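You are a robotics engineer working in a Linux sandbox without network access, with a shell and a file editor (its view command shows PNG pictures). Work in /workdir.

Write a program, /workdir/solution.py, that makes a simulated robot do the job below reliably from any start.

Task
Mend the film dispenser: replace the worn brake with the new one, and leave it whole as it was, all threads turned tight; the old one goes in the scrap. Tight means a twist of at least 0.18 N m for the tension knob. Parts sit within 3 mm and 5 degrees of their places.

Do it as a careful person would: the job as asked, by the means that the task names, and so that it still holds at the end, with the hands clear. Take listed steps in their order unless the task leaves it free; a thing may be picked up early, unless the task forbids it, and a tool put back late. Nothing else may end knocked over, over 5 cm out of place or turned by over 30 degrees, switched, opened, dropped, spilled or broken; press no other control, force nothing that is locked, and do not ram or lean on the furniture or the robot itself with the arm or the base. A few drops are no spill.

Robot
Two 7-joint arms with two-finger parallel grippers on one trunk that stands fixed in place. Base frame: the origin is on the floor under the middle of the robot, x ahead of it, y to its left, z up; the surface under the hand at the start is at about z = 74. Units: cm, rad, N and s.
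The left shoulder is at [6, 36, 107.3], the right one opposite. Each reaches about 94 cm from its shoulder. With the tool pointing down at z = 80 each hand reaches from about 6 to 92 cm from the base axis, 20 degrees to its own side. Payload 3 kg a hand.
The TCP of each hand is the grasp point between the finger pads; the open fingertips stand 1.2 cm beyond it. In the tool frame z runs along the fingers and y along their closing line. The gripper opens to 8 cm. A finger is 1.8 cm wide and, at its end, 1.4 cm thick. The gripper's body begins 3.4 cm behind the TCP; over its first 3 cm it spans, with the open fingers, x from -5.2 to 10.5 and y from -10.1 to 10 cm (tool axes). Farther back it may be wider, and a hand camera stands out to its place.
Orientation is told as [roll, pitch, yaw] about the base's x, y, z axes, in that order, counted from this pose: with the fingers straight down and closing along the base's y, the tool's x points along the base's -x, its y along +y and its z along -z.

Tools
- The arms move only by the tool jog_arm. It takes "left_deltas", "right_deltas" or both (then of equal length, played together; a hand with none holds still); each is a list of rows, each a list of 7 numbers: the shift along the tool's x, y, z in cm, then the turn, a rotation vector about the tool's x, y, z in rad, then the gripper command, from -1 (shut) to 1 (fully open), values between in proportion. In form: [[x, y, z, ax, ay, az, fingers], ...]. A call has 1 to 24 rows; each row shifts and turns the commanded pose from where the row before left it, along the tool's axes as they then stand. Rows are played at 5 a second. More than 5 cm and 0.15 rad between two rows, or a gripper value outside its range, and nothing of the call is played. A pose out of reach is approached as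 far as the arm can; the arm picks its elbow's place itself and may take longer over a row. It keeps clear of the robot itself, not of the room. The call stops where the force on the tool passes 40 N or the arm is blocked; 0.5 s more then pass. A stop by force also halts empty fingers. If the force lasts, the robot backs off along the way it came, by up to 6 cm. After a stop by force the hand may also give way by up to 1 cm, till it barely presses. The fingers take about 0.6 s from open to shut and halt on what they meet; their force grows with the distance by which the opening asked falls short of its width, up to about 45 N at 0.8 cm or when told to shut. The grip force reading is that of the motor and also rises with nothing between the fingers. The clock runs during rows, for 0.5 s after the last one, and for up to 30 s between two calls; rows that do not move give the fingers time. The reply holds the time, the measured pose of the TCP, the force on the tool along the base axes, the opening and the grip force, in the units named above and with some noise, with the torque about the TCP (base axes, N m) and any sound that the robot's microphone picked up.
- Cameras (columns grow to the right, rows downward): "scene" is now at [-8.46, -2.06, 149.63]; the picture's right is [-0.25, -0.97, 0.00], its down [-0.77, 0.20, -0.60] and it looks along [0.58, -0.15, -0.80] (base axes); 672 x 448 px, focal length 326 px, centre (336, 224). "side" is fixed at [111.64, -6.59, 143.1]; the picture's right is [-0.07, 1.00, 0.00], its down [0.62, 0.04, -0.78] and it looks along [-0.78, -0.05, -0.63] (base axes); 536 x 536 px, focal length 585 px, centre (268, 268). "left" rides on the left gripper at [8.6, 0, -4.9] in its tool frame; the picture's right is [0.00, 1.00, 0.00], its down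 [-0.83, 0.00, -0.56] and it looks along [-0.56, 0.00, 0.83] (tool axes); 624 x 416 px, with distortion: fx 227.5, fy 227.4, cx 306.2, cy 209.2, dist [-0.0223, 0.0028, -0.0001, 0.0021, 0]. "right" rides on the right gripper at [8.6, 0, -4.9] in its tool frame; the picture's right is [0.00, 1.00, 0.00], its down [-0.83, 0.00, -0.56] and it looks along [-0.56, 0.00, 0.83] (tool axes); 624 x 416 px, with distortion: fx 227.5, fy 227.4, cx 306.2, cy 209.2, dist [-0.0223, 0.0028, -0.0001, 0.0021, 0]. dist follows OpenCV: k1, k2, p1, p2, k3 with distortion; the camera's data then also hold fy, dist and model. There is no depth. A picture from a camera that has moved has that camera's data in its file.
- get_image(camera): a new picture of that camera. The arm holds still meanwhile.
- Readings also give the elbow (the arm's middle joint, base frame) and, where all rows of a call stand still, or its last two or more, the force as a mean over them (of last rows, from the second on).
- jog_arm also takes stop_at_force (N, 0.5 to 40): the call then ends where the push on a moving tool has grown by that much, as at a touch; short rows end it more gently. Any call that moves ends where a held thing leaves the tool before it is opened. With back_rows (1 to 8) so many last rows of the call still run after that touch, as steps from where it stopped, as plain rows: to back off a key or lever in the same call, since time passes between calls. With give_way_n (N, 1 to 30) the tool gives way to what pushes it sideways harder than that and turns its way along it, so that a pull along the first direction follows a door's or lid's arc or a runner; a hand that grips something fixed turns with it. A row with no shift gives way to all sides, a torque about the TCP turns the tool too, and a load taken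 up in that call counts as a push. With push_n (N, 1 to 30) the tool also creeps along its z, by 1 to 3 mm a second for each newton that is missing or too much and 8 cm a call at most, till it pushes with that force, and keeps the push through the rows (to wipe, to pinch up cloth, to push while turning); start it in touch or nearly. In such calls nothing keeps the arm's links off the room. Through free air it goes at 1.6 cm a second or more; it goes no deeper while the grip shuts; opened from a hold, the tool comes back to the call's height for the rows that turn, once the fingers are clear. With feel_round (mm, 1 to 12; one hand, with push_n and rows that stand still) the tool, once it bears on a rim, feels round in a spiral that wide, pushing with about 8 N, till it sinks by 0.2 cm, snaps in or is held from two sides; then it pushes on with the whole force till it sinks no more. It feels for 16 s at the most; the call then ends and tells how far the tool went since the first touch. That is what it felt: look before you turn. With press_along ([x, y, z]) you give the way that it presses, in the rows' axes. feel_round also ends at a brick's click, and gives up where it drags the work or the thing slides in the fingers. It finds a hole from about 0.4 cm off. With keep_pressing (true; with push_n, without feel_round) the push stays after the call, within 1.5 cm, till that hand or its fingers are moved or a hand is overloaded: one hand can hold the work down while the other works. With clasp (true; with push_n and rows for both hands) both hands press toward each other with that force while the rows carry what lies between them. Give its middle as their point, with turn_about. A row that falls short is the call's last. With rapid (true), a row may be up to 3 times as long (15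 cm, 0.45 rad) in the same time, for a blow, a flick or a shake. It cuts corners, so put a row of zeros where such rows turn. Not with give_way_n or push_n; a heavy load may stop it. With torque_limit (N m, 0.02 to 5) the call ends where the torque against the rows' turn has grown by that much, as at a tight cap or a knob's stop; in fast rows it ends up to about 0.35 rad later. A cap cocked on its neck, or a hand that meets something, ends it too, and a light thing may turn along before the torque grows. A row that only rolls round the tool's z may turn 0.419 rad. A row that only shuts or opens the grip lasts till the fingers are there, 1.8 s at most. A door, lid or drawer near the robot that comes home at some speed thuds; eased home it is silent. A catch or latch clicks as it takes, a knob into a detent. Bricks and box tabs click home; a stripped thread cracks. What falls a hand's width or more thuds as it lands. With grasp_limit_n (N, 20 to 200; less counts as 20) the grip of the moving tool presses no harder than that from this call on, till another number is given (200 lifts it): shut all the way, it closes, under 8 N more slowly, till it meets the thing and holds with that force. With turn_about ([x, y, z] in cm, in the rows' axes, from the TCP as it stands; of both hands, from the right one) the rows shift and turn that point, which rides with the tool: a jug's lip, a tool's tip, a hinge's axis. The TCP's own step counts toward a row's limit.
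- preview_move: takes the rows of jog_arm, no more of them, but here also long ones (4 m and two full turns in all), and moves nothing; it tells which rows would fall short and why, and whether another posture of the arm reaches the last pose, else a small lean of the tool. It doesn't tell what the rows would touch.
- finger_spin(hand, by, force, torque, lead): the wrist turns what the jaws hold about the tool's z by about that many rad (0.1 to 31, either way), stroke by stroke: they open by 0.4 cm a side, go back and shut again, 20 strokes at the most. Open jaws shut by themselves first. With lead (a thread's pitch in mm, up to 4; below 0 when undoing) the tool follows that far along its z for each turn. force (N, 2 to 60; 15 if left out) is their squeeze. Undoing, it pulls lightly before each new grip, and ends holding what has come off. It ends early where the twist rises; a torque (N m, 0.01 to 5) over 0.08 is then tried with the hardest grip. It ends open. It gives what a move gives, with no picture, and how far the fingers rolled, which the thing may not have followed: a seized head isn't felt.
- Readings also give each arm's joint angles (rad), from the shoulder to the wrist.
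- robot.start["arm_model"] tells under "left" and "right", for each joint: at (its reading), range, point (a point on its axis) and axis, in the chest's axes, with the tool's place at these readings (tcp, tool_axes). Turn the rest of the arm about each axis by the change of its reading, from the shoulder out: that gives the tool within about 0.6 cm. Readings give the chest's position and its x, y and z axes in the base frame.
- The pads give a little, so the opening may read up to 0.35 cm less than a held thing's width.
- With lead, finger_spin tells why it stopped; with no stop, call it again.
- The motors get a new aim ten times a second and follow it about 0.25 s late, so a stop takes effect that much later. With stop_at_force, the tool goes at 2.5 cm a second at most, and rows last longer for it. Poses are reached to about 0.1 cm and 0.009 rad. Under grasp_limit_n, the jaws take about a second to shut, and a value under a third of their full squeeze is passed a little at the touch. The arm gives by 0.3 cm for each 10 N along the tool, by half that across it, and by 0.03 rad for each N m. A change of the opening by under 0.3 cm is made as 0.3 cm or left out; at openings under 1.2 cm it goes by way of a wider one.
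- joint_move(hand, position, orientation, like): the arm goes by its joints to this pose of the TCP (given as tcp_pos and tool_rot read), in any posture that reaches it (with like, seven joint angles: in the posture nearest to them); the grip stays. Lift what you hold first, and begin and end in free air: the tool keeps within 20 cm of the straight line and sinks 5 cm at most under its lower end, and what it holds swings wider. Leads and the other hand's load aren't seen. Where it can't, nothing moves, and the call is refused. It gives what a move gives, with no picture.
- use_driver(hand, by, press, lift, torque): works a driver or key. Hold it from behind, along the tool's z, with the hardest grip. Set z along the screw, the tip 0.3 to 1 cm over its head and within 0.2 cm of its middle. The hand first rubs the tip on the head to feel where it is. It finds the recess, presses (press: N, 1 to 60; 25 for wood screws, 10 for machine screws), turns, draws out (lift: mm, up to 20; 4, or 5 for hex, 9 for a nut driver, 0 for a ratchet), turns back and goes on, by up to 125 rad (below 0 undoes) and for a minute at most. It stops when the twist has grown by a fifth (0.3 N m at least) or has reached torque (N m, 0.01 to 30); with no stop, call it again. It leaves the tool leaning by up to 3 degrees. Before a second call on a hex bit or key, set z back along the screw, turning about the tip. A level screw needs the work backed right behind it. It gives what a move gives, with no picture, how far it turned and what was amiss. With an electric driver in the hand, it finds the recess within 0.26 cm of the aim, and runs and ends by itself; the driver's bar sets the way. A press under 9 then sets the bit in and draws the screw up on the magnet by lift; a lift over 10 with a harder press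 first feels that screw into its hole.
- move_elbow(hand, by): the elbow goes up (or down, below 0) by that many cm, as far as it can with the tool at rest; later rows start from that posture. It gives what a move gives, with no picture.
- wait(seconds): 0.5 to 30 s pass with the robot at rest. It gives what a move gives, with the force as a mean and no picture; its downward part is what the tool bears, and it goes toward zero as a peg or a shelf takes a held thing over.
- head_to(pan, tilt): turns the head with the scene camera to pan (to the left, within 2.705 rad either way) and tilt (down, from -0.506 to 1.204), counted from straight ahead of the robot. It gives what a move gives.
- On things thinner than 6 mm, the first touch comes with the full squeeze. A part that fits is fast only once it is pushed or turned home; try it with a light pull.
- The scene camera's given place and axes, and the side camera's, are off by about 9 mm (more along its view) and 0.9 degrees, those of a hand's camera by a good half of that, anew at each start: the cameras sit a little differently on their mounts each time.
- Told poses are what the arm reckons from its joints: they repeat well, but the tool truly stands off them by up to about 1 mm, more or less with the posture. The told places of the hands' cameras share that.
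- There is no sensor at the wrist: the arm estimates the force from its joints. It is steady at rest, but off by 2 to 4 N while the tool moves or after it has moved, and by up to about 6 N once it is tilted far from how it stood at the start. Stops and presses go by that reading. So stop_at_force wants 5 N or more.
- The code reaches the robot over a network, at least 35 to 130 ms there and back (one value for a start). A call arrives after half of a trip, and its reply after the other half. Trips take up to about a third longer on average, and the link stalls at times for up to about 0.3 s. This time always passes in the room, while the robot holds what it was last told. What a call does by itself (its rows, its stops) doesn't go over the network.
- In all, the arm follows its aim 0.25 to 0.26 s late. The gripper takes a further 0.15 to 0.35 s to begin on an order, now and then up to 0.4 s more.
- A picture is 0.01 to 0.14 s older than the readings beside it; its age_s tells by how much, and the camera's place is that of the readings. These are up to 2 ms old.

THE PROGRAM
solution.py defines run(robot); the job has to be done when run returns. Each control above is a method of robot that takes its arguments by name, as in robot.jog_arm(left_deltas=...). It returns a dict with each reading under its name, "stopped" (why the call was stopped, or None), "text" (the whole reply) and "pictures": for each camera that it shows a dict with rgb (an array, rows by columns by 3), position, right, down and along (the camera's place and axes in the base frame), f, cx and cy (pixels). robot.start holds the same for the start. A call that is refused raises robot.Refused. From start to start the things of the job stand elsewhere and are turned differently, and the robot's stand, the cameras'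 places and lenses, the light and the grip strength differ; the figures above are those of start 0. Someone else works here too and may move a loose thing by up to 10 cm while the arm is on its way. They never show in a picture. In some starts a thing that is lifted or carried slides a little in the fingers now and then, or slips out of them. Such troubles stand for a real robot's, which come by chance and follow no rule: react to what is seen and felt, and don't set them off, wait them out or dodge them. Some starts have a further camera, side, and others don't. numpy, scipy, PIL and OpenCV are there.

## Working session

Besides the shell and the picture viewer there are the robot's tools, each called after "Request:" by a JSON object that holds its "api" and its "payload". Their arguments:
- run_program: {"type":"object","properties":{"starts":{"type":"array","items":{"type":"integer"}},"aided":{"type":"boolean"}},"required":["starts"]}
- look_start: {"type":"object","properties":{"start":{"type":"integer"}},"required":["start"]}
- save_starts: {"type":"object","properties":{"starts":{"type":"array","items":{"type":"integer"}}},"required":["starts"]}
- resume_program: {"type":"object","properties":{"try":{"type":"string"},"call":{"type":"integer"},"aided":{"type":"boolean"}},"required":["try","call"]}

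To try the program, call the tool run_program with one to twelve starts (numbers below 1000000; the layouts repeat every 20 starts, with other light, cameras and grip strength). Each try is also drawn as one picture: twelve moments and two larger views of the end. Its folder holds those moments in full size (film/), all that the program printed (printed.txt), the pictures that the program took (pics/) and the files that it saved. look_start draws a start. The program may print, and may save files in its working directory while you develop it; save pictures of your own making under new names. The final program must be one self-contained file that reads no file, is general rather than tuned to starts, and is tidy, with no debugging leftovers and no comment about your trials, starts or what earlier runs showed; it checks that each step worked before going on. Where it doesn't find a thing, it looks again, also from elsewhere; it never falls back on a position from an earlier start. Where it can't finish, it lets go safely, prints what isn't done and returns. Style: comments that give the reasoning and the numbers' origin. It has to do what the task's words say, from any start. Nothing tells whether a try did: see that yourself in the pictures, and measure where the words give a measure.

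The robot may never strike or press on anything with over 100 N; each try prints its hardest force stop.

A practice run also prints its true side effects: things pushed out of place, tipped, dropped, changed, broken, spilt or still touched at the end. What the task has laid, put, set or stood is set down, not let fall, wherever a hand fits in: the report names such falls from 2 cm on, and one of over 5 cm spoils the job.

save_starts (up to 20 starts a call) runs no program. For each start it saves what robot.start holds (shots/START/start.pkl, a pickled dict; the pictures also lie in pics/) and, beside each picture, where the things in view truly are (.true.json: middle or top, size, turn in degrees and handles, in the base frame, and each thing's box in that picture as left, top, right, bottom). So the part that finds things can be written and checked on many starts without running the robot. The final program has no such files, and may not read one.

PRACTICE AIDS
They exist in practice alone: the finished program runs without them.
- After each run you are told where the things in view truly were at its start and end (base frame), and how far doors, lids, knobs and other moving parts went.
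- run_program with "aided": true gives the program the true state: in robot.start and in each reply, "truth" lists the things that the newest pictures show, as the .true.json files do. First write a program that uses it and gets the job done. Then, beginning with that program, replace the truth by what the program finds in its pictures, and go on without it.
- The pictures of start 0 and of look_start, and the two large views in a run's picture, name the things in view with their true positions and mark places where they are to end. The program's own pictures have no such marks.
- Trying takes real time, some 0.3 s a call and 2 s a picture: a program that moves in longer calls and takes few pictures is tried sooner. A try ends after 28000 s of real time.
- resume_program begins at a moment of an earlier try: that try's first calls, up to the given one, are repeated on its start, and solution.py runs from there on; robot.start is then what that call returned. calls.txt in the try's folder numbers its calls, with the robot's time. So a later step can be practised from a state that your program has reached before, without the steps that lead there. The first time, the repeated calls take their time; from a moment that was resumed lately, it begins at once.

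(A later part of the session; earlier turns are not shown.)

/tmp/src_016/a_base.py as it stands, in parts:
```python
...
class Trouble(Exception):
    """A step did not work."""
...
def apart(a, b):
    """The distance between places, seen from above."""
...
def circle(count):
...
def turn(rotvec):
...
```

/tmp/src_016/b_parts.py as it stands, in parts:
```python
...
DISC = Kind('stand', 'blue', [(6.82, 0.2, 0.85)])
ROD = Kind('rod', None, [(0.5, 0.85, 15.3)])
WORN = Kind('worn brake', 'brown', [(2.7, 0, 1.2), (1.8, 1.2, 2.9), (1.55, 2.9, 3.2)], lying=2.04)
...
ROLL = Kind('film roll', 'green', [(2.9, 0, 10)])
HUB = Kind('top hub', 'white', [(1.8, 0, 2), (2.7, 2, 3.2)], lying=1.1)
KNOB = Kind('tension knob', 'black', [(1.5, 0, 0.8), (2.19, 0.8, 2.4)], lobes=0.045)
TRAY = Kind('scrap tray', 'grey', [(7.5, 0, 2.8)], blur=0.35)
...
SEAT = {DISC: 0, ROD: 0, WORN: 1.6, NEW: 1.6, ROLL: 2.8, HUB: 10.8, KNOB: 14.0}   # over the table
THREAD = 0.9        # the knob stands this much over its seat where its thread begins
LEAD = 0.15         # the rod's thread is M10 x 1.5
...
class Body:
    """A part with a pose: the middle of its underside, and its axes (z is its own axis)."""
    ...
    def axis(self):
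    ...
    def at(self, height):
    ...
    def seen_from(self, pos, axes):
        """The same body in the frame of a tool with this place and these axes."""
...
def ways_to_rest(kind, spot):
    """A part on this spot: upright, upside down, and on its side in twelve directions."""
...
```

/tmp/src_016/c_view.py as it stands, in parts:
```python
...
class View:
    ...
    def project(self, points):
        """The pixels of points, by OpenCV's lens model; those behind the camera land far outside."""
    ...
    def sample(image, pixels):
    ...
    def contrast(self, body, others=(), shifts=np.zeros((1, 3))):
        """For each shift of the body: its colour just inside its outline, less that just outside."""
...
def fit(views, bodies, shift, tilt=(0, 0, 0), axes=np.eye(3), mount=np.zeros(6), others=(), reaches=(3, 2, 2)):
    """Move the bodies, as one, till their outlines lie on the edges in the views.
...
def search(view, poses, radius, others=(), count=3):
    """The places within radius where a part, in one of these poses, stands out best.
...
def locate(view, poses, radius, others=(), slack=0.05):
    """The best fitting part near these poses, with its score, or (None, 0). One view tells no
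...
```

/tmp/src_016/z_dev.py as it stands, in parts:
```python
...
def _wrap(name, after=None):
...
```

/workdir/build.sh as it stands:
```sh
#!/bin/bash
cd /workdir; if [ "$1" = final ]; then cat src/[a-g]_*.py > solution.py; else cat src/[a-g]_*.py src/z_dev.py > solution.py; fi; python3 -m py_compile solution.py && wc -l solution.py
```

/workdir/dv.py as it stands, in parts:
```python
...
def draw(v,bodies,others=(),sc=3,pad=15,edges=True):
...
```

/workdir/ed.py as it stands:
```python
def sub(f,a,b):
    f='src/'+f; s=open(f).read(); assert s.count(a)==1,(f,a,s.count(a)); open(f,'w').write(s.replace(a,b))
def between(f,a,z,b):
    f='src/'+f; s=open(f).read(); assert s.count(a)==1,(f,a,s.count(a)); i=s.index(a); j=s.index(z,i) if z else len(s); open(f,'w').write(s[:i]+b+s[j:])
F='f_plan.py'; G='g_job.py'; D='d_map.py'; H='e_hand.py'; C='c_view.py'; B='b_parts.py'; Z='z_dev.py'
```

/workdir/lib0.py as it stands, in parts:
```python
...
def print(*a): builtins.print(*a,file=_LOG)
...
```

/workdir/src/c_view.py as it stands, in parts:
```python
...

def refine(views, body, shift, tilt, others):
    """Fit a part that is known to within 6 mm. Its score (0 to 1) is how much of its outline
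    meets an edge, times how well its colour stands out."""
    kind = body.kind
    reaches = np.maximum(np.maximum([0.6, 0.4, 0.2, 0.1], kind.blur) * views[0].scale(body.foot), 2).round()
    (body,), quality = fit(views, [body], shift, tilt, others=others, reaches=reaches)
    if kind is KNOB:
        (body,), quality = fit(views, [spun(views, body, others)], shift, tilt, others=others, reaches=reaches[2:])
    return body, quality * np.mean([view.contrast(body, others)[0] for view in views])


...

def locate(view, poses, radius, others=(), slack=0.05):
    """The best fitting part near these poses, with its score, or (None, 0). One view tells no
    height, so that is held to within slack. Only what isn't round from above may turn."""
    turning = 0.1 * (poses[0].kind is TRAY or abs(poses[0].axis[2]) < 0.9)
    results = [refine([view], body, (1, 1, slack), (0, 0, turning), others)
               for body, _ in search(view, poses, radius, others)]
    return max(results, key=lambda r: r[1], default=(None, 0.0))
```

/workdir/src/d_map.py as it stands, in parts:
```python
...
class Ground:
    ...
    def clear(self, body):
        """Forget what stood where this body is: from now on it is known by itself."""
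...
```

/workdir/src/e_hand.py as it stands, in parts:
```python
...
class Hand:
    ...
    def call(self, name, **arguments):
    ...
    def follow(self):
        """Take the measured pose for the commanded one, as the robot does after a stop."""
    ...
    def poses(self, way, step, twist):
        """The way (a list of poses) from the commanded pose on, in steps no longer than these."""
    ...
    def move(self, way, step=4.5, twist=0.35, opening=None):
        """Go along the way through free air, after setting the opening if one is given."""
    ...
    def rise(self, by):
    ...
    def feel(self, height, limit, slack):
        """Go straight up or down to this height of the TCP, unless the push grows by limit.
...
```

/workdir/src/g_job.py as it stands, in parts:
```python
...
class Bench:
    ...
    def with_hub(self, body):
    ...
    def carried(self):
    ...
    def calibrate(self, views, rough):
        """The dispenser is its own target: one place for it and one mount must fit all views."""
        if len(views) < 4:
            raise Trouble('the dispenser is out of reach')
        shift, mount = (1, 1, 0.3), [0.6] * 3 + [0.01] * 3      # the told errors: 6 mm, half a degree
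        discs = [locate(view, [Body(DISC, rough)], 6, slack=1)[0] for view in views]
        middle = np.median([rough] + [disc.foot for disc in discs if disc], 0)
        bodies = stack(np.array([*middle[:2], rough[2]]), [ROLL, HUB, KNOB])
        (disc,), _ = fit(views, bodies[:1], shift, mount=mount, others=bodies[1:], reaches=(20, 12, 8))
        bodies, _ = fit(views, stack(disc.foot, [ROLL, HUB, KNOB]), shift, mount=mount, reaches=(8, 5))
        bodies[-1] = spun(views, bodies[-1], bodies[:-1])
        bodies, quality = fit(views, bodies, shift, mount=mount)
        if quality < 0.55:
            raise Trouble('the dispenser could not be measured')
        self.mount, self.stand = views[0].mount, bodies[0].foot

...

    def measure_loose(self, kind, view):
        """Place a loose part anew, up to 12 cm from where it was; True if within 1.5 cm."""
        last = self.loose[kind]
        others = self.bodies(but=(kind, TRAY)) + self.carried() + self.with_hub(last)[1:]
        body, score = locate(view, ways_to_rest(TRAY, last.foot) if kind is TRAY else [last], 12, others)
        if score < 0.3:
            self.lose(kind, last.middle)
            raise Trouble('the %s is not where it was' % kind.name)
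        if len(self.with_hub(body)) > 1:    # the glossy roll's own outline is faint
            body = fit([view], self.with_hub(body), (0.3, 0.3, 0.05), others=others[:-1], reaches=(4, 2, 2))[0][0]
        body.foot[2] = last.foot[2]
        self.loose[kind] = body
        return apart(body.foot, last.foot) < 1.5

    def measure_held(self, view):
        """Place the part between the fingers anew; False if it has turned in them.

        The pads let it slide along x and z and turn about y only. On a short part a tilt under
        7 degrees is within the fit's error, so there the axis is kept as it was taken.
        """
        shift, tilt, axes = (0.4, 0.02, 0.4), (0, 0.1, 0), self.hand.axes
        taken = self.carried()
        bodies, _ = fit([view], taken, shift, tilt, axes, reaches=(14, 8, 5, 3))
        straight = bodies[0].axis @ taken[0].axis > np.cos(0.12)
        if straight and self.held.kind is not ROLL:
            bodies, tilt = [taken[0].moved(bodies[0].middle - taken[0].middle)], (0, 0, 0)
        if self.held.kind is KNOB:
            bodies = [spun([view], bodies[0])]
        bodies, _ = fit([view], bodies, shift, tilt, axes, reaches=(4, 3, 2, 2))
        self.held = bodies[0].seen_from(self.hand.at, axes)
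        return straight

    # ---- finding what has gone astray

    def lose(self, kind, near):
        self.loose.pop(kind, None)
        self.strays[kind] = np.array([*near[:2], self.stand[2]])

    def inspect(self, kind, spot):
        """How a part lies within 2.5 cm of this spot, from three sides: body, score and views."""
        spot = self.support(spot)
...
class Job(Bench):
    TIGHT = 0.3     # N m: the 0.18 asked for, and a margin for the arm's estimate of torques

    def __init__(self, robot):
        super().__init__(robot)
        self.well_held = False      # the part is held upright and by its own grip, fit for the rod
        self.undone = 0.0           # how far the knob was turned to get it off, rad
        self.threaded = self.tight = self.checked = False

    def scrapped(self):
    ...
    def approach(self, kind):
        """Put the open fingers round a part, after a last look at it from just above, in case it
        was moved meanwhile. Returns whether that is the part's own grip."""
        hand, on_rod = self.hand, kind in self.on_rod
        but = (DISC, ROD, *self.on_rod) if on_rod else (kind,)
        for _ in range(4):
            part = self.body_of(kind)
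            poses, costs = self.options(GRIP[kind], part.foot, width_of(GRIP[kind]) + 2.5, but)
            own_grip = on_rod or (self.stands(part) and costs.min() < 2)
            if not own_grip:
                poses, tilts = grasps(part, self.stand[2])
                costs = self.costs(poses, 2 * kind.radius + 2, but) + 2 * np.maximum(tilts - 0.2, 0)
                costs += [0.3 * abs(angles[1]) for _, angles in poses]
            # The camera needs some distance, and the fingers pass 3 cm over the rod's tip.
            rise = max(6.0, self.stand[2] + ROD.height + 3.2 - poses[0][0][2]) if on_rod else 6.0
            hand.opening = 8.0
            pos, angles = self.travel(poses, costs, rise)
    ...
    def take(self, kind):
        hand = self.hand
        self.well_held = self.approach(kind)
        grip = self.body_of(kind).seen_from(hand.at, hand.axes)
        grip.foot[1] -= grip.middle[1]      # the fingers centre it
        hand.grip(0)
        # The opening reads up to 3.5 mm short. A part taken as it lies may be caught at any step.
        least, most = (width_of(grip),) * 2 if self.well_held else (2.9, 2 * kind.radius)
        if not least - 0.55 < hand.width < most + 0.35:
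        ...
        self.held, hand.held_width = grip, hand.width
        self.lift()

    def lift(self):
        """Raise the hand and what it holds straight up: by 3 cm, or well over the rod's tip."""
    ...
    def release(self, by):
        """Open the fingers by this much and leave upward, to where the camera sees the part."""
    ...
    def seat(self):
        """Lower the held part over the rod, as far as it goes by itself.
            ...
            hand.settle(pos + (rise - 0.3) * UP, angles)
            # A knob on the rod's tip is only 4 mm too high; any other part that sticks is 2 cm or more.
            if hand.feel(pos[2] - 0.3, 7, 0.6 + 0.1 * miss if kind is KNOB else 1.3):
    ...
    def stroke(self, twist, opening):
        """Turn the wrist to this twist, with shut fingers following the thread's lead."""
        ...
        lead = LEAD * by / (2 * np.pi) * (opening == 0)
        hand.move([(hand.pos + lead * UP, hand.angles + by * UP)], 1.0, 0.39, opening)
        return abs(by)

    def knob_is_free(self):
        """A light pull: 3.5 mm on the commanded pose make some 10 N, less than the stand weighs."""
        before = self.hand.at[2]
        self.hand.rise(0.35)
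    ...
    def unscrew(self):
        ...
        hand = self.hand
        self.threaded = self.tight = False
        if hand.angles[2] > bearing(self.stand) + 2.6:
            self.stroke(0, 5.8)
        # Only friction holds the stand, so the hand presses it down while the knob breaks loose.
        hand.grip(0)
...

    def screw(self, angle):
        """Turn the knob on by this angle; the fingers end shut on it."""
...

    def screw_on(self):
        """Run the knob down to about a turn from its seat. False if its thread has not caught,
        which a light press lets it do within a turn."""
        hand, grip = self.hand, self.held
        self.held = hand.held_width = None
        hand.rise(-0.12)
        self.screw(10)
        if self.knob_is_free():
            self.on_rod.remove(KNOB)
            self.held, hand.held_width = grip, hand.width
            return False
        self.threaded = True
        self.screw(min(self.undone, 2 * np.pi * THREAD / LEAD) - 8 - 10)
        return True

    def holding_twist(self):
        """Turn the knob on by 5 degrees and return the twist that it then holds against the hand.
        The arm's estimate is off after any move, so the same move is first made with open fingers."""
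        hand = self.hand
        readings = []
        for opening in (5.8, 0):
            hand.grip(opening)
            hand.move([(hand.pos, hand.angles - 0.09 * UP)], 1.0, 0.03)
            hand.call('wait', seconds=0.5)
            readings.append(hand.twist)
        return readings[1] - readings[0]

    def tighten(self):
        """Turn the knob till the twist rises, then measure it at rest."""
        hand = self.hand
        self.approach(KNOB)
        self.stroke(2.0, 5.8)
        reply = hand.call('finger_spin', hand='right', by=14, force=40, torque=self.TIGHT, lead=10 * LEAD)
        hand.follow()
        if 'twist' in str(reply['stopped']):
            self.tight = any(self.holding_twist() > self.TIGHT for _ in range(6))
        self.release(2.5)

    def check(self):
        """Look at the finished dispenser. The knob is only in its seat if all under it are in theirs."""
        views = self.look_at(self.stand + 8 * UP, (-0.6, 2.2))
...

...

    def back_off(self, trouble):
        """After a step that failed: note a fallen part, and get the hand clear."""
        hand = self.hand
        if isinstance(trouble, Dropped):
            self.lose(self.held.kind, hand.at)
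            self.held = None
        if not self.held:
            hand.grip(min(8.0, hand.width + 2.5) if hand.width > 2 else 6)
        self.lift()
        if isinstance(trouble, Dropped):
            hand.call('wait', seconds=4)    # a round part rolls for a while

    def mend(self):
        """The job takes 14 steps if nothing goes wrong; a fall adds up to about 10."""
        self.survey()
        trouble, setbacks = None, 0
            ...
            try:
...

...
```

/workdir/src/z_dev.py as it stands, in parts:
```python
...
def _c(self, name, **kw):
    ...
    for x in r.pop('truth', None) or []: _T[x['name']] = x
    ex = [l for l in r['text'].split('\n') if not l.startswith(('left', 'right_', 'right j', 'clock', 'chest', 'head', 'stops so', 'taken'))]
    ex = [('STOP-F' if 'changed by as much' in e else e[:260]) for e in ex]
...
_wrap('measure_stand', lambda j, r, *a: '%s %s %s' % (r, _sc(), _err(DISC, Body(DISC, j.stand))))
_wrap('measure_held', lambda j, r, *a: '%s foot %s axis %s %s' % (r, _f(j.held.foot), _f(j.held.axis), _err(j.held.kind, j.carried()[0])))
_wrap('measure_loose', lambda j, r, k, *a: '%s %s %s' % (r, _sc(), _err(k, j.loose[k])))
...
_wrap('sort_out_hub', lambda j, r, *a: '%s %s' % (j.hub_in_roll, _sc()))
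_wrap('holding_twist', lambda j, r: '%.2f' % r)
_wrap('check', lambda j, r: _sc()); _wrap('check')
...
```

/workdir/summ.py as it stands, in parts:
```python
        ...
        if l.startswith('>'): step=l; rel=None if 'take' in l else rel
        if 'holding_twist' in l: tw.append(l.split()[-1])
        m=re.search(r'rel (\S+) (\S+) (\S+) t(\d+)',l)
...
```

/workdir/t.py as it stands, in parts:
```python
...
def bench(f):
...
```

```bash
cd /workdir; python3 - <<'E'
from ed import *
between(G,"    def measure_loose(","    # ---- finding what has gone astray",'''    def measure_loose(self, kind, view):
        """Place a loose part anew; True if it has stayed within 1.5 cm. If it isn't there, it is
        sought up to 12 cm off, where it takes a better match to believe it."""
        last = self.loose[kind]
        others = self.bodies(but=(kind, TRAY)) + self.carried() + self.with_hub(last)[1:]
        body, score = locate(view, [last], 0, others)
        if score < 0.45:
            moved = locate(view, ways_to_rest(TRAY, last.foot) if kind is TRAY else [last], 12, others)
            body, score = moved if moved[1] > 0.45 else (body, score)
        if score < 0.25:
            self.lose(kind, last.middle)
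            raise Trouble('the %s is not where it was' % kind.name)
        if len(self.with_hub(body)) > 1:    # the glossy roll's own outline is faint
            body = fit([view], self.with_hub(body), (0.3, 0.3, 0.05), others=others[:-1], reaches=(4, 2, 2))[0][0]
        body.foot[2] = last.foot[2]
        self.loose[kind] = body
        return apart(body.foot, last.foot) < 1.5

    def measure_held(self, view):
        """Place the part between the fingers anew; False if it has to be taken afresh.

        The pads let it slide along x and z and turn about y only. On a short part a tilt under
        7 degrees is within the fit's error, so there the axis is kept as it was taken.
        """
        shift, tilt, axes = (0.4, 0.02, 0.4), (0, 0.1, 0), self.hand.axes
        taken = self.carried()
        if self.held.kind is KNOB:
            return abs(slide_of_knob(view, taken[0])) < 0.35
        bodies, _ = fit([view], taken, shift, tilt, axes, reaches=(14, 8, 5, 3))
        straight = bodies[0].axis @ taken[0].axis > np.cos(0.12)
        if straight and self.held.kind is not ROLL:
            bodies, tilt = [taken[0].moved(bodies[0].middle - taken[0].middle)], (0, 0, 0)
        bodies, _ = fit([view], bodies, shift, tilt, axes, reaches=(4, 3, 2, 2))
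        self.held = bodies[0].seen_from(self.hand.at, axes)
        return straight

''')
sub(C,"def refine(views, body",'''def slide_of_knob(view, knob):
    """How far a held knob has slid along its axis. Its dark outline is lost against the dark
    fingers, but its bore (radius 0.5) always shows as a darker spot."""
    slides = np.arange(-1.5, 1.5, 0.05)
    tops = knob.at(KNOB.height + slides[:, None, None])
    bore, rim = (view.sample(view.light, view.project(tops + r * circle(12) @ knob.axes.T)).mean(1) for r in (0.35, 0.7))
    return slides[np.argmax(rim - bore)]


def refine(views, body''')
sub(G,"costs.min() < 2)","costs.min() < 1.2)")
between(G,"            # A knob on the rod's tip is only 4 mm","            self.lift()\n        self.well_held = False",'''            # Whatever sticks on its way down is 2 cm or more too high, except for the knob.
            if hand.feel(pos[2] - 0.3, 7, 1.3) and (kind is not KNOB or self.screw_on()):
                self.on_rod += [body.kind for body in self.carried()]
                self.hub_in_roll |= kind is HUB
                self.release(2.5)
                return
''')
sub(G,'''        hand.move([(hand.pos + lead * UP, hand.angles + by * UP)], 1.0, 0.39, opening)
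''','''        hand.move([(hand.pos + lead * UP, hand.angles + by * UP)], 1.0, 0.39, opening)
        if hand.width < 3.5:
            self.on_rod = [kind for kind in self.on_rod if kind is not KNOB]
            self.lose(KNOB, self.stand)
            raise Trouble('the knob fell off the rod')
''')
sub(G,'''        self.threaded = self.tight = False
        if hand.angles[2]''','''        self.threaded = self.tight = False
        if self.knob_is_free():
            return
        if hand.angles[2]''')
between(G,"    def screw_on(","    def check(",'''    def screw_on(self):
        """Run the held knob down to about a turn from its seat. False, and still holding it, if it
        has missed the rod or its thread has not caught."""
        hand, grip = self.hand, self.held
        # Turning under a light press helps it into its lead-in, which is 4 mm deep. Only there
        # does it stay when the fingers open, and there its thread catches within a turn.
        hand.rise(-0.12)
        turned = self.stroke(-1.7, 0)
        hand.feel(hand.at[2] - 1, 7, 1)
        if self.carried()[0].foot[2] > self.stand[2] + ROD.height - 0.22:
            return False
        self.held = hand.held_width = None
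        self.on_rod.append(KNOB)
        hand.rise(-0.12)
        self.screw(9)
        if self.knob_is_free():
            self.on_rod.remove(KNOB)
            self.held, hand.held_width = grip, hand.width
            return False
        self.threaded = True
        self.screw(min(self.undone, 2 * np.pi * THREAD / LEAD) - turned - 9 - 6)
        return True

    def nudge(self):
        """Turn the hand on by 5 degrees, and return the twist on it once it is at rest."""
        hand = self.hand
        hand.move([(hand.pos, hand.angles - 0.08 * UP)], 1.0, 0.04)
        hand.call('wait', seconds=0.5)
        return hand.twist

    def holds_twist(self):
        """Nudge the knob on till it has held the wanted twist twice running; on its seat each nudge
        adds up to 0.2 N m. The arm's estimate is counted from the same move with open fingers."""
        hand = self.hand
        hand.move([(np.array([*hand.pos[:2], self.stand[2] + SEAT[KNOB] + 1.9]), hand.angles)], opening=5.8)
        idle = (self.nudge() + self.nudge()) / 2
        hand.grip(0)
        hand.rise(-0.6)     # some 15 N, which keep the stand from turning along
        twists = [0]
        while len(twists) < 9 and min(twists[-2:]) < self.TIGHT:
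            twists.append(self.nudge() - idle)
        hand.rise(0.6)
        return min(twists[-2:]) >= self.TIGHT

    def tighten(self):
        """Spin the knob till the twist rises, then measure it at rest."""
        hand = self.hand
        self.approach(KNOB)
        self.stroke(2.0, 5.8)
        reply = hand.call('finger_spin', hand='right', by=18, force=40, torque=0.3, lead=10 * LEAD)
        hand.follow()
        self.tight = 'twist' in str(reply['stopped']) and self.holds_twist()
        self.release(2.5)
        if not self.tight:
            raise Trouble('the knob is not tight yet')

''')
sub(G,"TIGHT = 0.3     # N m: the 0.18 asked for, and a margin for the arm's estimate of torques","TIGHT = 0.35    # N m: the 0.18 asked for, and as much again for the arm's estimate of torques")
between(G,"    def back_off(","    def mend(",'''    def back_off(self, trouble):
        """After a step that failed: note a fallen part, and get the hand clear."""
        hand = self.hand
        if isinstance(trouble, Dropped):
            self.lose(self.held.kind, hand.at)
            self.held = None
        else:
            self.failed_at.append((hand.at, hand.angles))
        hand.call('wait', seconds=4 if self.strays else 1)      # a round part rolls for a while
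        hand.follow()
        if not self.held:
            hand.grip(min(8.0, hand.width + 2.5) if hand.width > 2 else 6)
        self.lift()

''')
sub(Z,"_wrap('holding_twist', lambda j, r: '%.2f' % r)","_wrap('nudge', lambda j, r: '%.2f' % r)")
sub(Z,"_wrap('measure_held', lambda j, r, *a: '%s foot","_wrap('measure_held', lambda j, r, v: ('slide %.2f ' % slide_of_knob(v, j.carried()[0]) if j.held.kind is KNOB else '') + '%s foot")
sub(Z,"'stops so', 'taken'))]","'stops so', 'taken', 'hardest press'))]")
E
sed -i "s/'holding_twist' in l/'= nudge' in l/" summ.py
cat > t2.py <<'E'
from t import *
v,b=bench('runs/016_start5/p14_scrap.pkl'); h=v.d['state']['held']; b.held=Body(WORN,h[1],h[2]); car=[b.held.moved(v.tcp,v.R)]
others=b.bodies(but=(TRAY,))+car; last=b.loose[TRAY]; print(last.foot,last.axes[:,0],v.truth['scrap tray'])
print([(x.foot,s) for x,s in search(v,[last],0,others)]); r=locate(v,[last],0,others); print(r[0] and r[0].foot,r[1], v.contrast(r[0],others))
im=draw(v,[r[0] or last],others,sc=3,pad=50); cv2.imwrite('v/a.png',im)
E
python3 t2.py
```

```text
[51.91  9.17 74.03] [-0.93  0.36  0.  ] {'name': 'scrap tray', 'centre': [52.0, 9.3, 75.4], 'size': [10.0, 13.0, 2.8], 'yaw': 158.0, 'tilt': 0, 'foot_top_z': [74.0, 76.8]}
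[(array([51.16,  9.42, 74.03]), np.float32(0.8453713))]
[51.06  9.56 74.  ] 0.54359907 [0.72]
```

View /workdir/v/a.png

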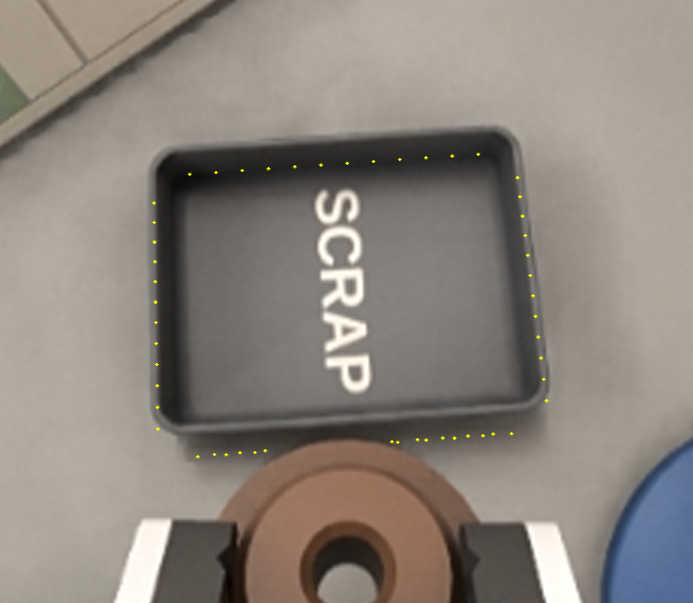

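```bash
cd /workdir; python3 - <<'E'
from ed import *
between(C,"def locate(",None,'''def locate(view, poses, radius, others=(), slack=0.05):
    """The best fitting part at the first of these poses or near any of them, with its score. One
    view tells no height, so that is held to within slack. Only what isn't round from above may turn."""
    turning = 0.1 * (poses[0].kind is TRAY or abs(poses[0].axis[2]) < 0.9)
    guesses = [poses[0]] + [body for body, _ in search(view, poses, radius, others)]
    return max((refine([view], body, (1, 1, slack), (0, 0, turning), others) for body in guesses), key=lambda r: r[1])
''')
sub(G,'''        discs = [locate(view, [Body(DISC, rough)], 6, slack=1)[0] for view in views]
        middle = np.median([rough] + [disc.foot for disc in discs if disc], 0)''','''        middle = np.median([locate(view, [Body(DISC, rough)], 6, slack=1)[0].foot for view in views], 0)''')
E
python3 t2.py; ./build.sh
```

```text
[51.91  9.17 74.03] [-0.93  0.36  0.  ] {'name': 'scrap tray', 'centre': [52.0, 9.3, 75.4], 'size': [10.0, 13.0, 2.8], 'yaw': 158.0, 'tilt': 0, 'foot_top_z': [74.0, 76.8]}
[(array([51.16,  9.42, 74.03]), np.float32(0.8453713))]
[51.06  9.56 74.  ] 0.54359907 [0.72]
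1602 solution.py
```

Request:
{"api": "run_program", "payload": {"starts": [7,8,9,10,11,12], "aided": true}}

```text
start 7: the program ran to its end; ended at 392 s after 221 calls; force stops 0; side effects: none; picture: runs/019_start7/film.png
truly, at the start (base frame, cm): film dispenser stand middle [43.7, -2.4, 81.7], turned -83.0 degrees; new brake middle [58.0, -16.8, 75.6], turned -14.0 degrees; narrow film roll middle [43.7, -2.4, 81.8], turned -83.0 degrees; top hub middle [43.7, -2.4, 86.4], turned -83.0 degrees; tension knob middle [43.7, -2.4, 89.2], turned -83.0 degrees; worn brake middle [43.7, -2.4, 77.2], turned -83.0 degrees; scrap top [48.0, 12.8, 74.4], turned 90.0 degrees; caster wheel middle [53.4, 27.5, 81.7], turned to 0.0 degrees (shut 0.0, open 360.0); caster wheel middle [45.4, 27.5, 81.7], turned to -0.0 degrees (shut 0.0, open 360.0); hook pack middle [54.5, -31.5, 75.0], turned -92.0 degrees; screw tin middle [44.5, -31.5, 75.0], turned -100.0 degrees; brake caster middle [53.2, 27.5, 78.4], turned 0.0 degrees; caster wheel middle [53.4, 34.5, 81.7], turned to 0.0 degrees (shut 0.0, open 360.0); pin pack middle [51.5, -39.2, 75.0], turned -84.0 degrees; scrap tray middle [48.0, 12.8, 75.4], turned -90.0 degrees; plain caster middle [44.2, 27.5, 78.4], turned 0.0 degrees
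truly, at the end (base frame, cm): film dispenser stand middle [43.6, -2.6, 81.7], turned -84.0 degrees; new brake middle [43.6, -2.6, 77.2], turned 141.0 degrees; narrow film roll middle [43.6, -2.7, 81.8], turned -83.0 degrees; top hub middle [43.7, -2.6, 86.4], turned -83.0 degrees; tension knob middle [43.6, -2.6, 89.2], turned 75.0 degrees; worn brake middle [47.6, 12.4, 76.0], turned -106.0 degrees; scrap top [48.0, 12.8, 74.4], turned 90.0 degrees; scrap tray middle [48.0, 12.8, 75.4], turned -90.0 degrees; caster wheel middle [45.4, 27.5, 81.7], turned to -0.0 degrees (shut 0.0, open 360.0); caster wheel middle [53.4, 27.5, 81.7], turned to 0.0 degrees (shut 0.0, open 360.0); plain caster middle [44.2, 27.5, 78.4], turned 0.0 degrees; brake caster middle [53.2, 27.5, 78.4], turned 0.0 degrees; caster wheel middle [45.4, 34.5, 81.7], turned to -0.0 degrees (shut 0.0, open 360.0); caster wheel middle [53.4, 34.5, 81.7], turned to 0.0 degrees (shut 0.0, open 360.0); caster block middle [48.0, 31.0, 75.7], turned -90.0 degrees; plain caster middle [44.2, 34.5, 78.4], turned 0.0 degrees
truly, parts that move: caster wheel turns from 0 (shut) to 360 (open) degrees: 0 at the start, 0 to 0 on the way, 0 at the end; caster wheel turns from 0 (shut) to 360 (open) degrees: -0 at the start, -0 to -0 on the way, -0 at the end; caster wheel turns from 0 (shut) to 360 (open) degrees: 0 at the start, 0 to 0 on the way, 0 at the end; red parts box inner wall turns from 90 (shut) to 0 (open) degrees: -0 at the start, -0 to -0 on the way, -0 at the end; red parts box wall top turns from 90 (shut) to 0 (open) degrees: -0 at the start, -0 to -0 on the way, -0 at the end; red parts box left front ear turns from 90 (shut) to 0 (open) degrees: -0 at the start, -0 to -0 on the way, -0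 at the end; caster wheel turns from 0 (shut) to 360 (open) degrees: -0 at the start, -0 to -0 on the way, -0 at the end
The dispenser is mended.
end 391.5 cpu 15

start 8: the program ran to its end; ended at 416 s after 242 calls; force stops 0; side effects: none; picture: runs/019_start8/film.png
truly, at the start (base frame, cm): film dispenser stand middle [70.5, -1.5, 81.7], turned -91.0 degrees; new brake middle [76.3, -14.2, 75.6], turned 179.0 degrees; narrow film roll middle [70.5, -1.5, 81.8], turned -91.0 degrees; top hub middle [70.5, -1.5, 86.4], turned -91.0 degrees; tension knob middle [70.5, -1.5, 89.2], turned -91.0 degrees; worn brake middle [70.5, -1.5, 77.2], turned -91.0 degrees; scrap top [73.0, 17.8, 74.4], turned 90.0 degrees; caster wheel middle [70.4, 32.5, 81.7], turned to -0.0 degrees (shut 0.0, open 360.0); caster wheel middle [78.4, 32.5, 81.7], turned to 0.0 degrees (shut 0.0, open 360.0); caster wheel middle [70.4, 39.5, 81.7], turned to -0.0 degrees (shut 0.0, open 360.0); plain caster middle [69.3, 32.5, 78.4], turned 0.0 degrees; caster wheel middle [78.4, 39.5, 81.7], turned to 0.0 degrees (shut 0.0, open 360.0); brake caster middle [78.2, 32.5, 78.4], turned 0.0 degrees; plain caster middle [69.3, 39.5, 78.4], turned 0.0 degrees; scrap tray middle [73.0, 17.8, 75.4], turned -90.0 degrees; caster block middle [73.0, 36.0, 75.7], turned -90.0 degrees
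truly, at the end (base frame, cm): film dispenser stand middle [70.4, -1.5, 81.7], turned -96.0 degrees; new brake middle [70.4, -1.6, 77.2], turned 148.0 degrees; narrow film roll middle [70.5, -1.6, 81.8], turned -97.0 degrees; top hub middle [70.5, -1.5, 86.4], turned -97.0 degrees; tension knob middle [70.4, -1.5, 89.2], turned -5.0 degrees; worn brake middle [72.9, 17.8, 76.0], turned -63.0 degrees; scrap top [73.0, 17.8, 74.4], turned 90.0 degrees; scrap tray middle [73.0, 17.8, 75.4], turned -90.0 degrees; caster wheel middle [70.4, 32.5, 81.7], turned to -0.0 degrees (shut 0.0, open 360.0); plain caster middle [69.3, 32.5, 78.4], turned 0.0 degrees; caster wheel middle [78.4, 32.5, 81.7], turned to 0.0 degrees (shut 0.0, open 360.0); brake caster middle [78.2, 32.5, 78.4], turned 0.0 degrees; caster wheel middle [70.4, 39.5, 81.7], turned to -0.0 degrees (shut 0.0, open 360.0); end bumper middle [58.5, 36.5, 75.3], turned -90.0 degrees; caster block middle [73.0, 36.0, 75.7], turned -90.0 degrees; plain caster middle [69.3, 39.5, 78.4], turned 0.0 degrees
truly, parts that move: caster wheel turns from 0 (shut) to 360 (open) degrees: -0 at the start, -0 to -0 on the way, -0 at the end; caster wheel turns from 0 (shut) to 360 (open) degrees: 0 at the start, 0 to 0 on the way, 0 at the end; caster wheel turns from 0 (shut) to 360 (open) degrees: -0 at the start, -0 to -0 on the way, -0 at the end; caster wheel turns from 0 (shut) to 360 (open) degrees: 0 at the start, 0 to 0 on the way, 0 at the end; caster wheel turns from 0 (shut) to 360 (open) degrees: -0 at the start, -0 to -0 on the way, -0 at the end; red parts box inner wall turns from 90 (shut) to 0 (open) degrees: -0 at the start, -0 to -0 on the way, -0 at the end; red parts box wall top turns from 90 (shut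) to 0 (open) degrees: -0 at the start, -0 to -0 on the way, -0 at the end; red parts box right front ear turns from 90 (shut) to 0 (open) degrees: -0 at the start, -0 to -0 on the way, -0 at the end
The dispenser is mended.
end 416.4 cpu 17

start 9: the program ran to its end; ended at 403 s after 228 calls; force stops 0; side effects: none; picture: runs/019_start9/film.png
truly, at the start (base frame, cm): film dispenser stand middle [51.5, -2.9, 81.7], turned -111.0 degrees; new brake middle [34.6, -14.7, 75.6], turned -10.0 degrees; narrow film roll middle [51.5, -2.9, 81.8], turned -111.0 degrees; top hub middle [51.5, -2.9, 86.4], turned -111.0 degrees; tension knob middle [51.5, -2.9, 89.2], turned -111.0 degrees; worn brake middle [51.5, -2.9, 77.2], turned -111.0 degrees; scrap top [53.0, 12.8, 74.4], turned 90.0 degrees; caster wheel middle [58.4, 27.5, 81.7], turned to 0.0 degrees (shut 0.0, open 360.0); caster wheel middle [50.4, 27.5, 81.7], turned to -0.0 degrees (shut 0.0, open 360.0); caster wheel middle [58.4, 34.5, 81.7], turned to 0.0 degrees (shut 0.0, open 360.0); caster wheel middle [50.4, 34.5, 81.7], turned to -0.0 degrees (shut 0.0, open 360.0); brake caster middle [58.2, 27.5, 78.4], turned 0.0 degrees; brake caster middle [58.2, 34.5, 78.4], turned 0.0 degrees; plain caster middle [49.3, 27.5, 78.4], turned 0.0 degrees; plain caster middle [49.3, 34.5, 78.4], turned 0.0 degrees; caster block middle [53.0, 31.0, 75.7], turned -90.0 degrees
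truly, at the end (base frame, cm): film dispenser stand middle [51.2, -2.9, 81.7], turned -109.0 degrees; new brake middle [51.2, -2.9, 77.2], turned -18.0 degrees; narrow film roll middle [51.2, -2.9, 81.8], turned -110.0 degrees; top hub middle [51.2, -2.8, 86.4], turned -110.0 degrees; tension knob middle [51.2, -2.9, 89.2], turned -104.0 degrees; worn brake middle [53.5, 13.0, 76.0], turned -68.0 degrees; scrap top [53.0, 12.8, 74.4], turned 90.0 degrees; scrap tray middle [53.0, 12.8, 75.4], turned -90.0 degrees; caster wheel middle [50.4, 27.5, 81.7], turned to -0.0 degrees (shut 0.0, open 360.0); caster wheel middle [58.4, 27.5, 81.7], turned to 0.0 degrees (shut 0.0, open 360.0); plain caster middle [49.3, 27.5, 78.4], turned 0.0 degrees; brake caster middle [58.2, 27.5, 78.4], turned 0.0 degrees; caster wheel middle [50.4, 34.5, 81.7], turned to -0.0 degrees (shut 0.0, open 360.0); caster wheel middle [58.4, 34.5, 81.7], turned to 0.0 degrees (shut 0.0, open 360.0); caster block middle [53.0, 31.0, 75.7], turned -90.0 degrees; plain caster middle [49.3, 34.5, 78.4], turned 0.0 degrees
truly, parts that move: caster wheel turns from 0 (shut) to 360 (open) degrees: 0 at the start, 0 to 0 on the way, 0 at the end; caster wheel turns from 0 (shut) to 360 (open) degrees: -0 at the start, -0 to -0 on the way, -0 at the end; caster wheel turns from 0 (shut) to 360 (open) degrees: 0 at the start, 0 to 0 on the way, 0 at the end; caster wheel turns from 0 (shut) to 360 (open) degrees: -0 at the start, -0 to -0 on the way, -0 at the end; caster wheel turns from 0 (shut) to 360 (open) degrees: -0 at the start, -0 to -0 on the way, -0 at the end; red parts box inner wall turns from 90 (shut) to 0 (open) degrees: -0 at the start, -0 to -0 on the way, -0 at the end; red parts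 box wall top turns from 90 (shut) to 0 (open) degrees: -0 at the start, -0 to -0 on the way, -0 at the end; red parts box right front ear turns from 90 (shut) to 0 (open) degrees: -0 at the start, -0 to -0 on the way, -0 at the end
The dispenser is mended.
end 402.6 cpu 14

start 10: the program ran to its end; ended at 867 s after 434 calls; force stops 0; side effects: none; picture: runs/019_start10/film.png
truly, at the start (base frame, cm): film dispenser stand middle [53.2, -15.0, 81.7], turned -125.0 degrees; new brake middle [51.4, -30.1, 75.6], turned -149.0 degrees; narrow film roll middle [53.2, -15.0, 81.8], turned -125.0 degrees; top hub middle [53.2, -15.0, 86.4], turned -125.0 degrees; tension knob middle [53.2, -15.0, 89.2], turned -125.0 degrees; worn brake middle [53.2, -15.0, 77.2], turned -125.0 degrees; scrap top [53.0, 2.8, 74.4], turned 90.0 degrees; screw tin middle [49.5, -41.5, 75.0], turned -100.0 degrees; pin pack middle [56.5, -49.2, 75.0], turned -84.0 degrees; caster wheel middle [50.4, 17.5, 81.7], turned to -0.0 degrees (shut 0.0, open 360.0); remote middle [41.5, -49.2, 74.9], turned -87.0 degrees; hook pack middle [59.5, -41.5, 75.0], turned -92.0 degrees; red parts box inner wall middle [49.5, -58.1, 74.1], turned to -0.0 degrees (shut 90.0, open 0.0); caster wheel middle [58.4, 17.5, 81.7], turned to 0.0 degrees (shut 0.0, open 360.0); doorstop middle [39.0, -41.5, 75.1], turned 175.0 degrees; red parts box wall top middle [49.5, -61.0, 74.1], turned to -0.0 degrees (shut 90.0, open 0.0)
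truly, at the end (base frame, cm): film dispenser stand middle [53.1, -15.8, 81.7], turned -173.0 degrees; new brake middle [53.1, -15.8, 77.2], turned 152.0 degrees; narrow film roll middle [70.0, -39.6, 79.0], turned 137.0 degrees; top hub middle [53.1, -15.9, 80.4], turned 94.0 degrees; tension knob middle [53.1, -15.8, 89.2], turned -67.0 degrees; worn brake middle [53.2, 2.5, 76.0], turned 95.0 degrees; scrap top [53.0, 2.8, 74.4], turned 90.0 degrees; scrap tray middle [53.0, 2.8, 75.4], turned -90.0 degrees; caster wheel middle [50.4, 17.5, 81.7], turned to -0.0 degrees (shut 0.0, open 360.0); caster wheel middle [58.4, 17.5, 81.7], turned to 0.0 degrees (shut 0.0, open 360.0); plain caster middle [49.2, 17.5, 78.4], turned 0.0 degrees; brake caster middle [58.2, 17.5, 78.4], turned 0.0 degrees; caster wheel middle [50.4, 24.5, 81.7], turned to -0.0 degrees (shut 0.0, open 360.0); caster wheel middle [58.4, 24.5, 81.7], turned to 0.0 degrees (shut 0.0, open 360.0); caster block middle [53.0, 21.0, 75.7], turned -90.0 degrees; plain caster middle [49.2, 24.5, 78.4], turned 0.0 degrees
truly, parts that move: caster wheel turns from 0 (shut) to 360 (open) degrees: -0 at the start, -0 to -0 on the way, -0 at the end; red parts box inner wall turns from 90 (shut) to 0 (open) degrees: -0 at the start, -0 to -0 on the way, -0 at the end; caster wheel turns from 0 (shut) to 360 (open) degrees: 0 at the start, 0 to 0 on the way, 0 at the end; red parts box wall top turns from 90 (shut) to 0 (open) degrees: -0 at the start, -0 to -0 on the way, -0 at the end; red parts box front wall turns from 90 (shut) to 0 (open) degrees: -0 at the start, -0 to -0 on the way, -0 at the end; red parts box left front ear turns from 90 (shut) to 0 (open) degrees: -0 at the start, -0 to -0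 on the way, -0 at the end; caster wheel turns from 0 (shut) to 360 (open) degrees: -0 at the start, -0 to -0 on the way, -0 at the end; caster wheel turns from 0 (shut) to 360 (open) degrees: 0 at the start, 0 to 0 on the way, 0 at the end
Setback: the knob is not down in its seat
Setback: the knob is not down in its seat
The dispenser is mended.
end 867.0 cpu 18

start 11: the program ran to its end; ended at 426 s after 239 calls; force stops 0; side effects: none; picture: runs/019_start11/film.png
truly, at the start (base frame, cm): film dispenser stand middle [66.4, 0.2, 81.7], turned -95.0 degrees; new brake middle [64.9, -16.3, 75.6], turned -147.0 degrees; narrow film roll middle [66.4, 0.2, 81.8], turned -95.0 degrees; top hub middle [66.4, 0.2, 86.4], turned -95.0 degrees; tension knob middle [66.4, 0.2, 89.2], turned -95.0 degrees; worn brake middle [66.4, 0.2, 77.2], turned -95.0 degrees; scrap top [63.0, 17.8, 74.4], turned 90.0 degrees; caster wheel middle [60.4, 32.5, 81.7], turned to -0.0 degrees (shut 0.0, open 360.0); caster wheel middle [68.4, 32.5, 81.7], turned to 0.0 degrees (shut 0.0, open 360.0); caster wheel middle [60.4, 39.5, 81.7], turned to -0.0 degrees (shut 0.0, open 360.0); caster wheel middle [68.4, 39.5, 81.7], turned to 0.0 degrees (shut 0.0, open 360.0); brake caster middle [68.2, 32.5, 78.4], turned 0.0 degrees; plain caster middle [59.2, 32.5, 78.4], turned 0.0 degrees; brake caster middle [68.2, 39.5, 78.4], turned 0.0 degrees; plain caster middle [59.2, 39.5, 78.4], turned 0.0 degrees; caster block middle [63.0, 36.0, 75.7], turned -90.0 degrees
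truly, at the end (base frame, cm): film dispenser stand middle [66.5, 0.2, 81.7], turned -101.0 degrees; new brake middle [66.5, 0.2, 77.2], turned -157.0 degrees; narrow film roll middle [66.6, 0.2, 81.8], turned 162.0 degrees; top hub middle [66.5, 0.2, 86.4], turned 165.0 degrees; tension knob middle [66.5, 0.2, 89.2], turned -2.0 degrees; worn brake middle [63.2, 18.1, 76.0], turned -50.0 degrees; scrap top [63.0, 17.8, 74.4], turned 90.0 degrees; scrap tray middle [63.0, 17.8, 75.4], turned -90.0 degrees; caster wheel middle [60.4, 32.5, 81.7], turned to -0.0 degrees (shut 0.0, open 360.0); caster wheel middle [68.4, 32.5, 81.7], turned to 0.0 degrees (shut 0.0, open 360.0); plain caster middle [59.2, 32.5, 78.4], turned 0.0 degrees; brake caster middle [68.2, 32.5, 78.4], turned 0.0 degrees; caster wheel middle [60.4, 39.5, 81.7], turned to -0.0 degrees (shut 0.0, open 360.0); caster wheel middle [68.4, 39.5, 81.7], turned to 0.0 degrees (shut 0.0, open 360.0); caster block middle [63.0, 36.0, 75.7], turned -90.0 degrees; plain caster middle [59.2, 39.5, 78.4], turned 0.0 degrees
truly, parts that move: caster wheel turns from 0 (shut) to 360 (open) degrees: -0 at the start, -0 to -0 on the way, -0 at the end; caster wheel turns from 0 (shut) to 360 (open) degrees: 0 at the start, 0 to 0 on the way, 0 at the end; caster wheel turns from 0 (shut) to 360 (open) degrees: -0 at the start, -0 to -0 on the way, -0 at the end; caster wheel turns from 0 (shut) to 360 (open) degrees: 0 at the start, 0 to 0 on the way, 0 at the end; red parts box inner wall turns from 90 (shut) to 0 (open) degrees: -0 at the start, -0 to -0 on the way, -0 at the end; red parts box wall top turns from 90 (shut) to 0 (open) degrees: -0 at the start, -0 to -0 on the way, -0 at the end; red parts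 box left front ear turns from 90 (shut) to 0 (open) degrees: -0 at the start, -0 to -0 on the way, -0 at the end; red parts box front wall turns from 90 (shut) to 0 (open) degrees: -0 at the start, -0 to -0 on the way, -0 at the end
The dispenser is mended.
end 426.1 cpu 15

start 12: the program ran to its end; ended at 222 s after 292 calls; force stops 0; side effects: none; picture: runs/019_start12/film.png
truly, at the start (base frame, cm): film dispenser stand middle [53.6, -8.9, 81.7], turned -91.0 degrees; new brake middle [39.1, -15.5, 75.6], turned 120.0 degrees; narrow film roll middle [53.6, -8.9, 81.8], turned -91.0 degrees; top hub middle [53.6, -8.9, 86.4], turned -91.0 degrees; tension knob middle [53.6, -8.9, 89.2], turned -91.0 degrees; worn brake middle [53.6, -8.9, 77.2], turned -91.0 degrees; scrap top [36.8, 2.5, 74.4], turned 32.0 degrees; caster wheel middle [53.4, 27.5, 81.7], turned to 0.0 degrees (shut 0.0, open 360.0); caster wheel middle [45.4, 27.5, 81.7], turned to -0.0 degrees (shut 0.0, open 360.0); brake caster middle [53.2, 27.5, 78.4], turned 0.0 degrees; caster wheel middle [53.4, 34.5, 81.7], turned to 0.0 degrees (shut 0.0, open 360.0); caster wheel middle [45.4, 34.5, 81.7], turned to -0.0 degrees (shut 0.0, open 360.0); brake caster middle [53.2, 34.5, 78.4], turned 0.0 degrees; plain caster middle [44.2, 27.5, 78.4], turned 0.0 degrees; screw tin middle [44.5, -31.5, 75.0], turned -100.0 degrees; dispenser leaflet middle [79.5, -2.1, 87.3], turned -83.0 degrees
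truly, at the end (base frame, cm): 
truly, parts that move: caster wheel turns from 0 (shut) to 360 (open) degrees: 0 at the start, 0 to 0 on the way, 0 at the end; caster wheel turns from 0 (shut) to 360 (open) degrees: -0 at the start, -0 to -0 on the way, -0 at the end; caster wheel turns from 0 (shut) to 360 (open) degrees: 0 at the start, 0 to 0 on the way, 0 at the end; caster wheel turns from 0 (shut) to 360 (open) degrees: -0 at the start, -0 to -0 on the way, -0 at the end; red parts box inner wall turns from 90 (shut) to 0 (open) degrees: -0 at the start, -0 to -0 on the way, -0 at the end; red parts box wall top turns from 90 (shut) to 0 (open) degrees: -0 at the start, -0 to -0 on the way, -0 at the end; caster wheel turns from 0 (shut) to 360 (open) degrees: 0 at the start, 0 to 0 on the way, 0 at the end
Setback: the part slipped out of the fingers
Setback: the arm finds no way to a place
Setback: the arm finds no way to a place
Setback: the arm finds no way to a place
Setback: the arm finds no way to a place
Setback: the arm finds no way to a place
Setback: the arm finds no way to a place
Setback: the arm finds no way to a place
Setback: the arm finds no way to a place
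Setback: the hand does not come free
Setback: the hand does not come free
Giving up: the arm did not reach its pose (out of reach)
Not done: the worn brake is not in the scrap; the new brake is not on the rod; the tension knob is not on the rod; the knob has not been tightened.
end 221.6 cpu 13
```

```bash
cd /workdir; python3 summ.py 019 170 | cut -c1-230 | head -70
```

```text
== runs/019_start7 ['The dispenser is mended.', 'end 391.5 cpu 15']
   twists -0.18 0.00 0.23 0.36 0.27
== runs/019_start8 ['The dispenser is mended.', 'end 416.4 cpu 17']
   scrap worn brake 172.9 :: = travel cost 1.68 (min 1.68) pitch 0.80 twist 2.57
   scrap worn brake 172.9 :: = travel cost 1.96 (min 1.96) pitch 0.80 twist 2.57
   recover new brake  212.4 :: = inspect at 57.7 17.3 74.0 score 0.87 [0.87/3 0.25/171 0.23/116 0.23/116 0.21/103 0.17/108] ERR new brake 0.30 -0.22 0.04 tilt 3.6/0
   twists -0.02 0.09 0.38 0.67 0.68
== runs/019_start9 ['The dispenser is mended.', 'end 402.6 cpu 14']
   twists -0.06 -0.03 0.07 0.23 0.70 0.69
== runs/019_start10 ['The dispenser is mended.', 'end 867.0 cpu 18']
   seat film roll 231.7 :: SLIDE [-0.7, -0.1, 7.5] > [27.6, -10.8, 21.8]  140 jog_ 235.6 53.16 -15.29 100.83 | 0.00 0
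   seat film roll 231.7 :: SLIDE [27.6, -10.8, 21.8] > [28.8, -10.5, 19.4]  142 jog_ 236.6 53.23 -15.50 100.41 | 0.00 -
   seat film roll 231.7 :: SLIDE [28.8, -10.5, 19.4] > [28.3, -10.5, 11.6]  143 jog_ 240.6 53.28 -15.46 92.61 | 0.00 -0
   seat film roll 231.7 :: SLIDE [28.3, -10.5, 11.6] > [28.9, -10.5, 19.7]  145 jog_ 246.2 53.25 -15.50 100.71 | 0.00 -
   seat film roll 231.7 :: SLIDE [28.9, -10.5, 19.7] > [28.8, -10.8, 20.2]  147 jog_ 247.3 53.25 -15.53 101.22 | 0.00 -
   seat film roll 231.7 :: SLIDE [28.8, -10.8, 20.2] > [27.6, -10.4, 20.8]  149 jog_ 248.3 53.31 -15.84 100.47 | -0.00
   seat film roll 231.7 :: SLIDE [27.6, -10.4, 20.8] > [27.2, -10.4, 9.0]  150 jog_ 253.6 53.42 -15.83 88.55 | -0.00 -
   seat film roll 231.7 :: SLIDE [27.2, -10.4, 9.0] > [27.3, -10.4, 6.8]  151 jog_ 256.0 53.41 -15.82 86.48 | -0.00 -
   check  398.1 :: !! check Trouble('the knob is not down in its seat')
   check  623.0 :: !! check Trouble('the knob is not down in its seat')
   twists -0.23 -0.10 0.41 0.36 -0.22 -0.14 0.79 0.43 -0.17 -0.25 0.67 0.31
== runs/019_start11 ['The dispenser is mended.', 'end 426.1 cpu 15']
   twists -0.23 -0.36 -0.17 -0.10 -0.06 0.24 0.25
== runs/019_start12 ['Not done: the worn brake is not in the scrap; the new brake is not on the rod; the tension knob is not on the rod; the knob has not been tightened.', 'end 221.6 cpu 13']
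   park tension knob 112.7 :: 69 jog_ 118.6 60.79 4.20 102.52 w 1.95 0 rel 1.2 -3.7 26.0 t134 heard: thud stopped in row 22 (right hand): the held thing left the tool; the commanded pose is now the me
   park tension knob 112.7 :: !! travel Dropped('the part slipped out of the fingers')
   recover tension knob  127.2 :: !! travel Trouble('the arm finds no way to a place')
   recover tension knob  138.6 :: !! travel Trouble('the arm finds no way to a place')
   recover tension knob  149.6 :: !! travel Trouble('the arm finds no way to a place')
   recover tension knob  160.6 :: !! travel Trouble('the arm finds no way to a place')
   recover tension knob  171.7 :: !! travel Trouble('the arm finds no way to a place')
   recover tension knob  182.7 :: !! travel Trouble('the arm finds no way to a place')
   recover tension knob  193.7 :: !! travel Trouble('the arm finds no way to a place')
   recover tension knob  204.7 :: !! travel Trouble('the arm finds no way to a place')
   back_off   204.7 :: !! back_off Trouble('the hand does not come free')
   back_off   214.5 :: !! back_off Trouble('the hand does not come free')
   let_go  220.8 :: !! let_go Trouble('the arm did not reach its pose (out of reach)')
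   twists
```

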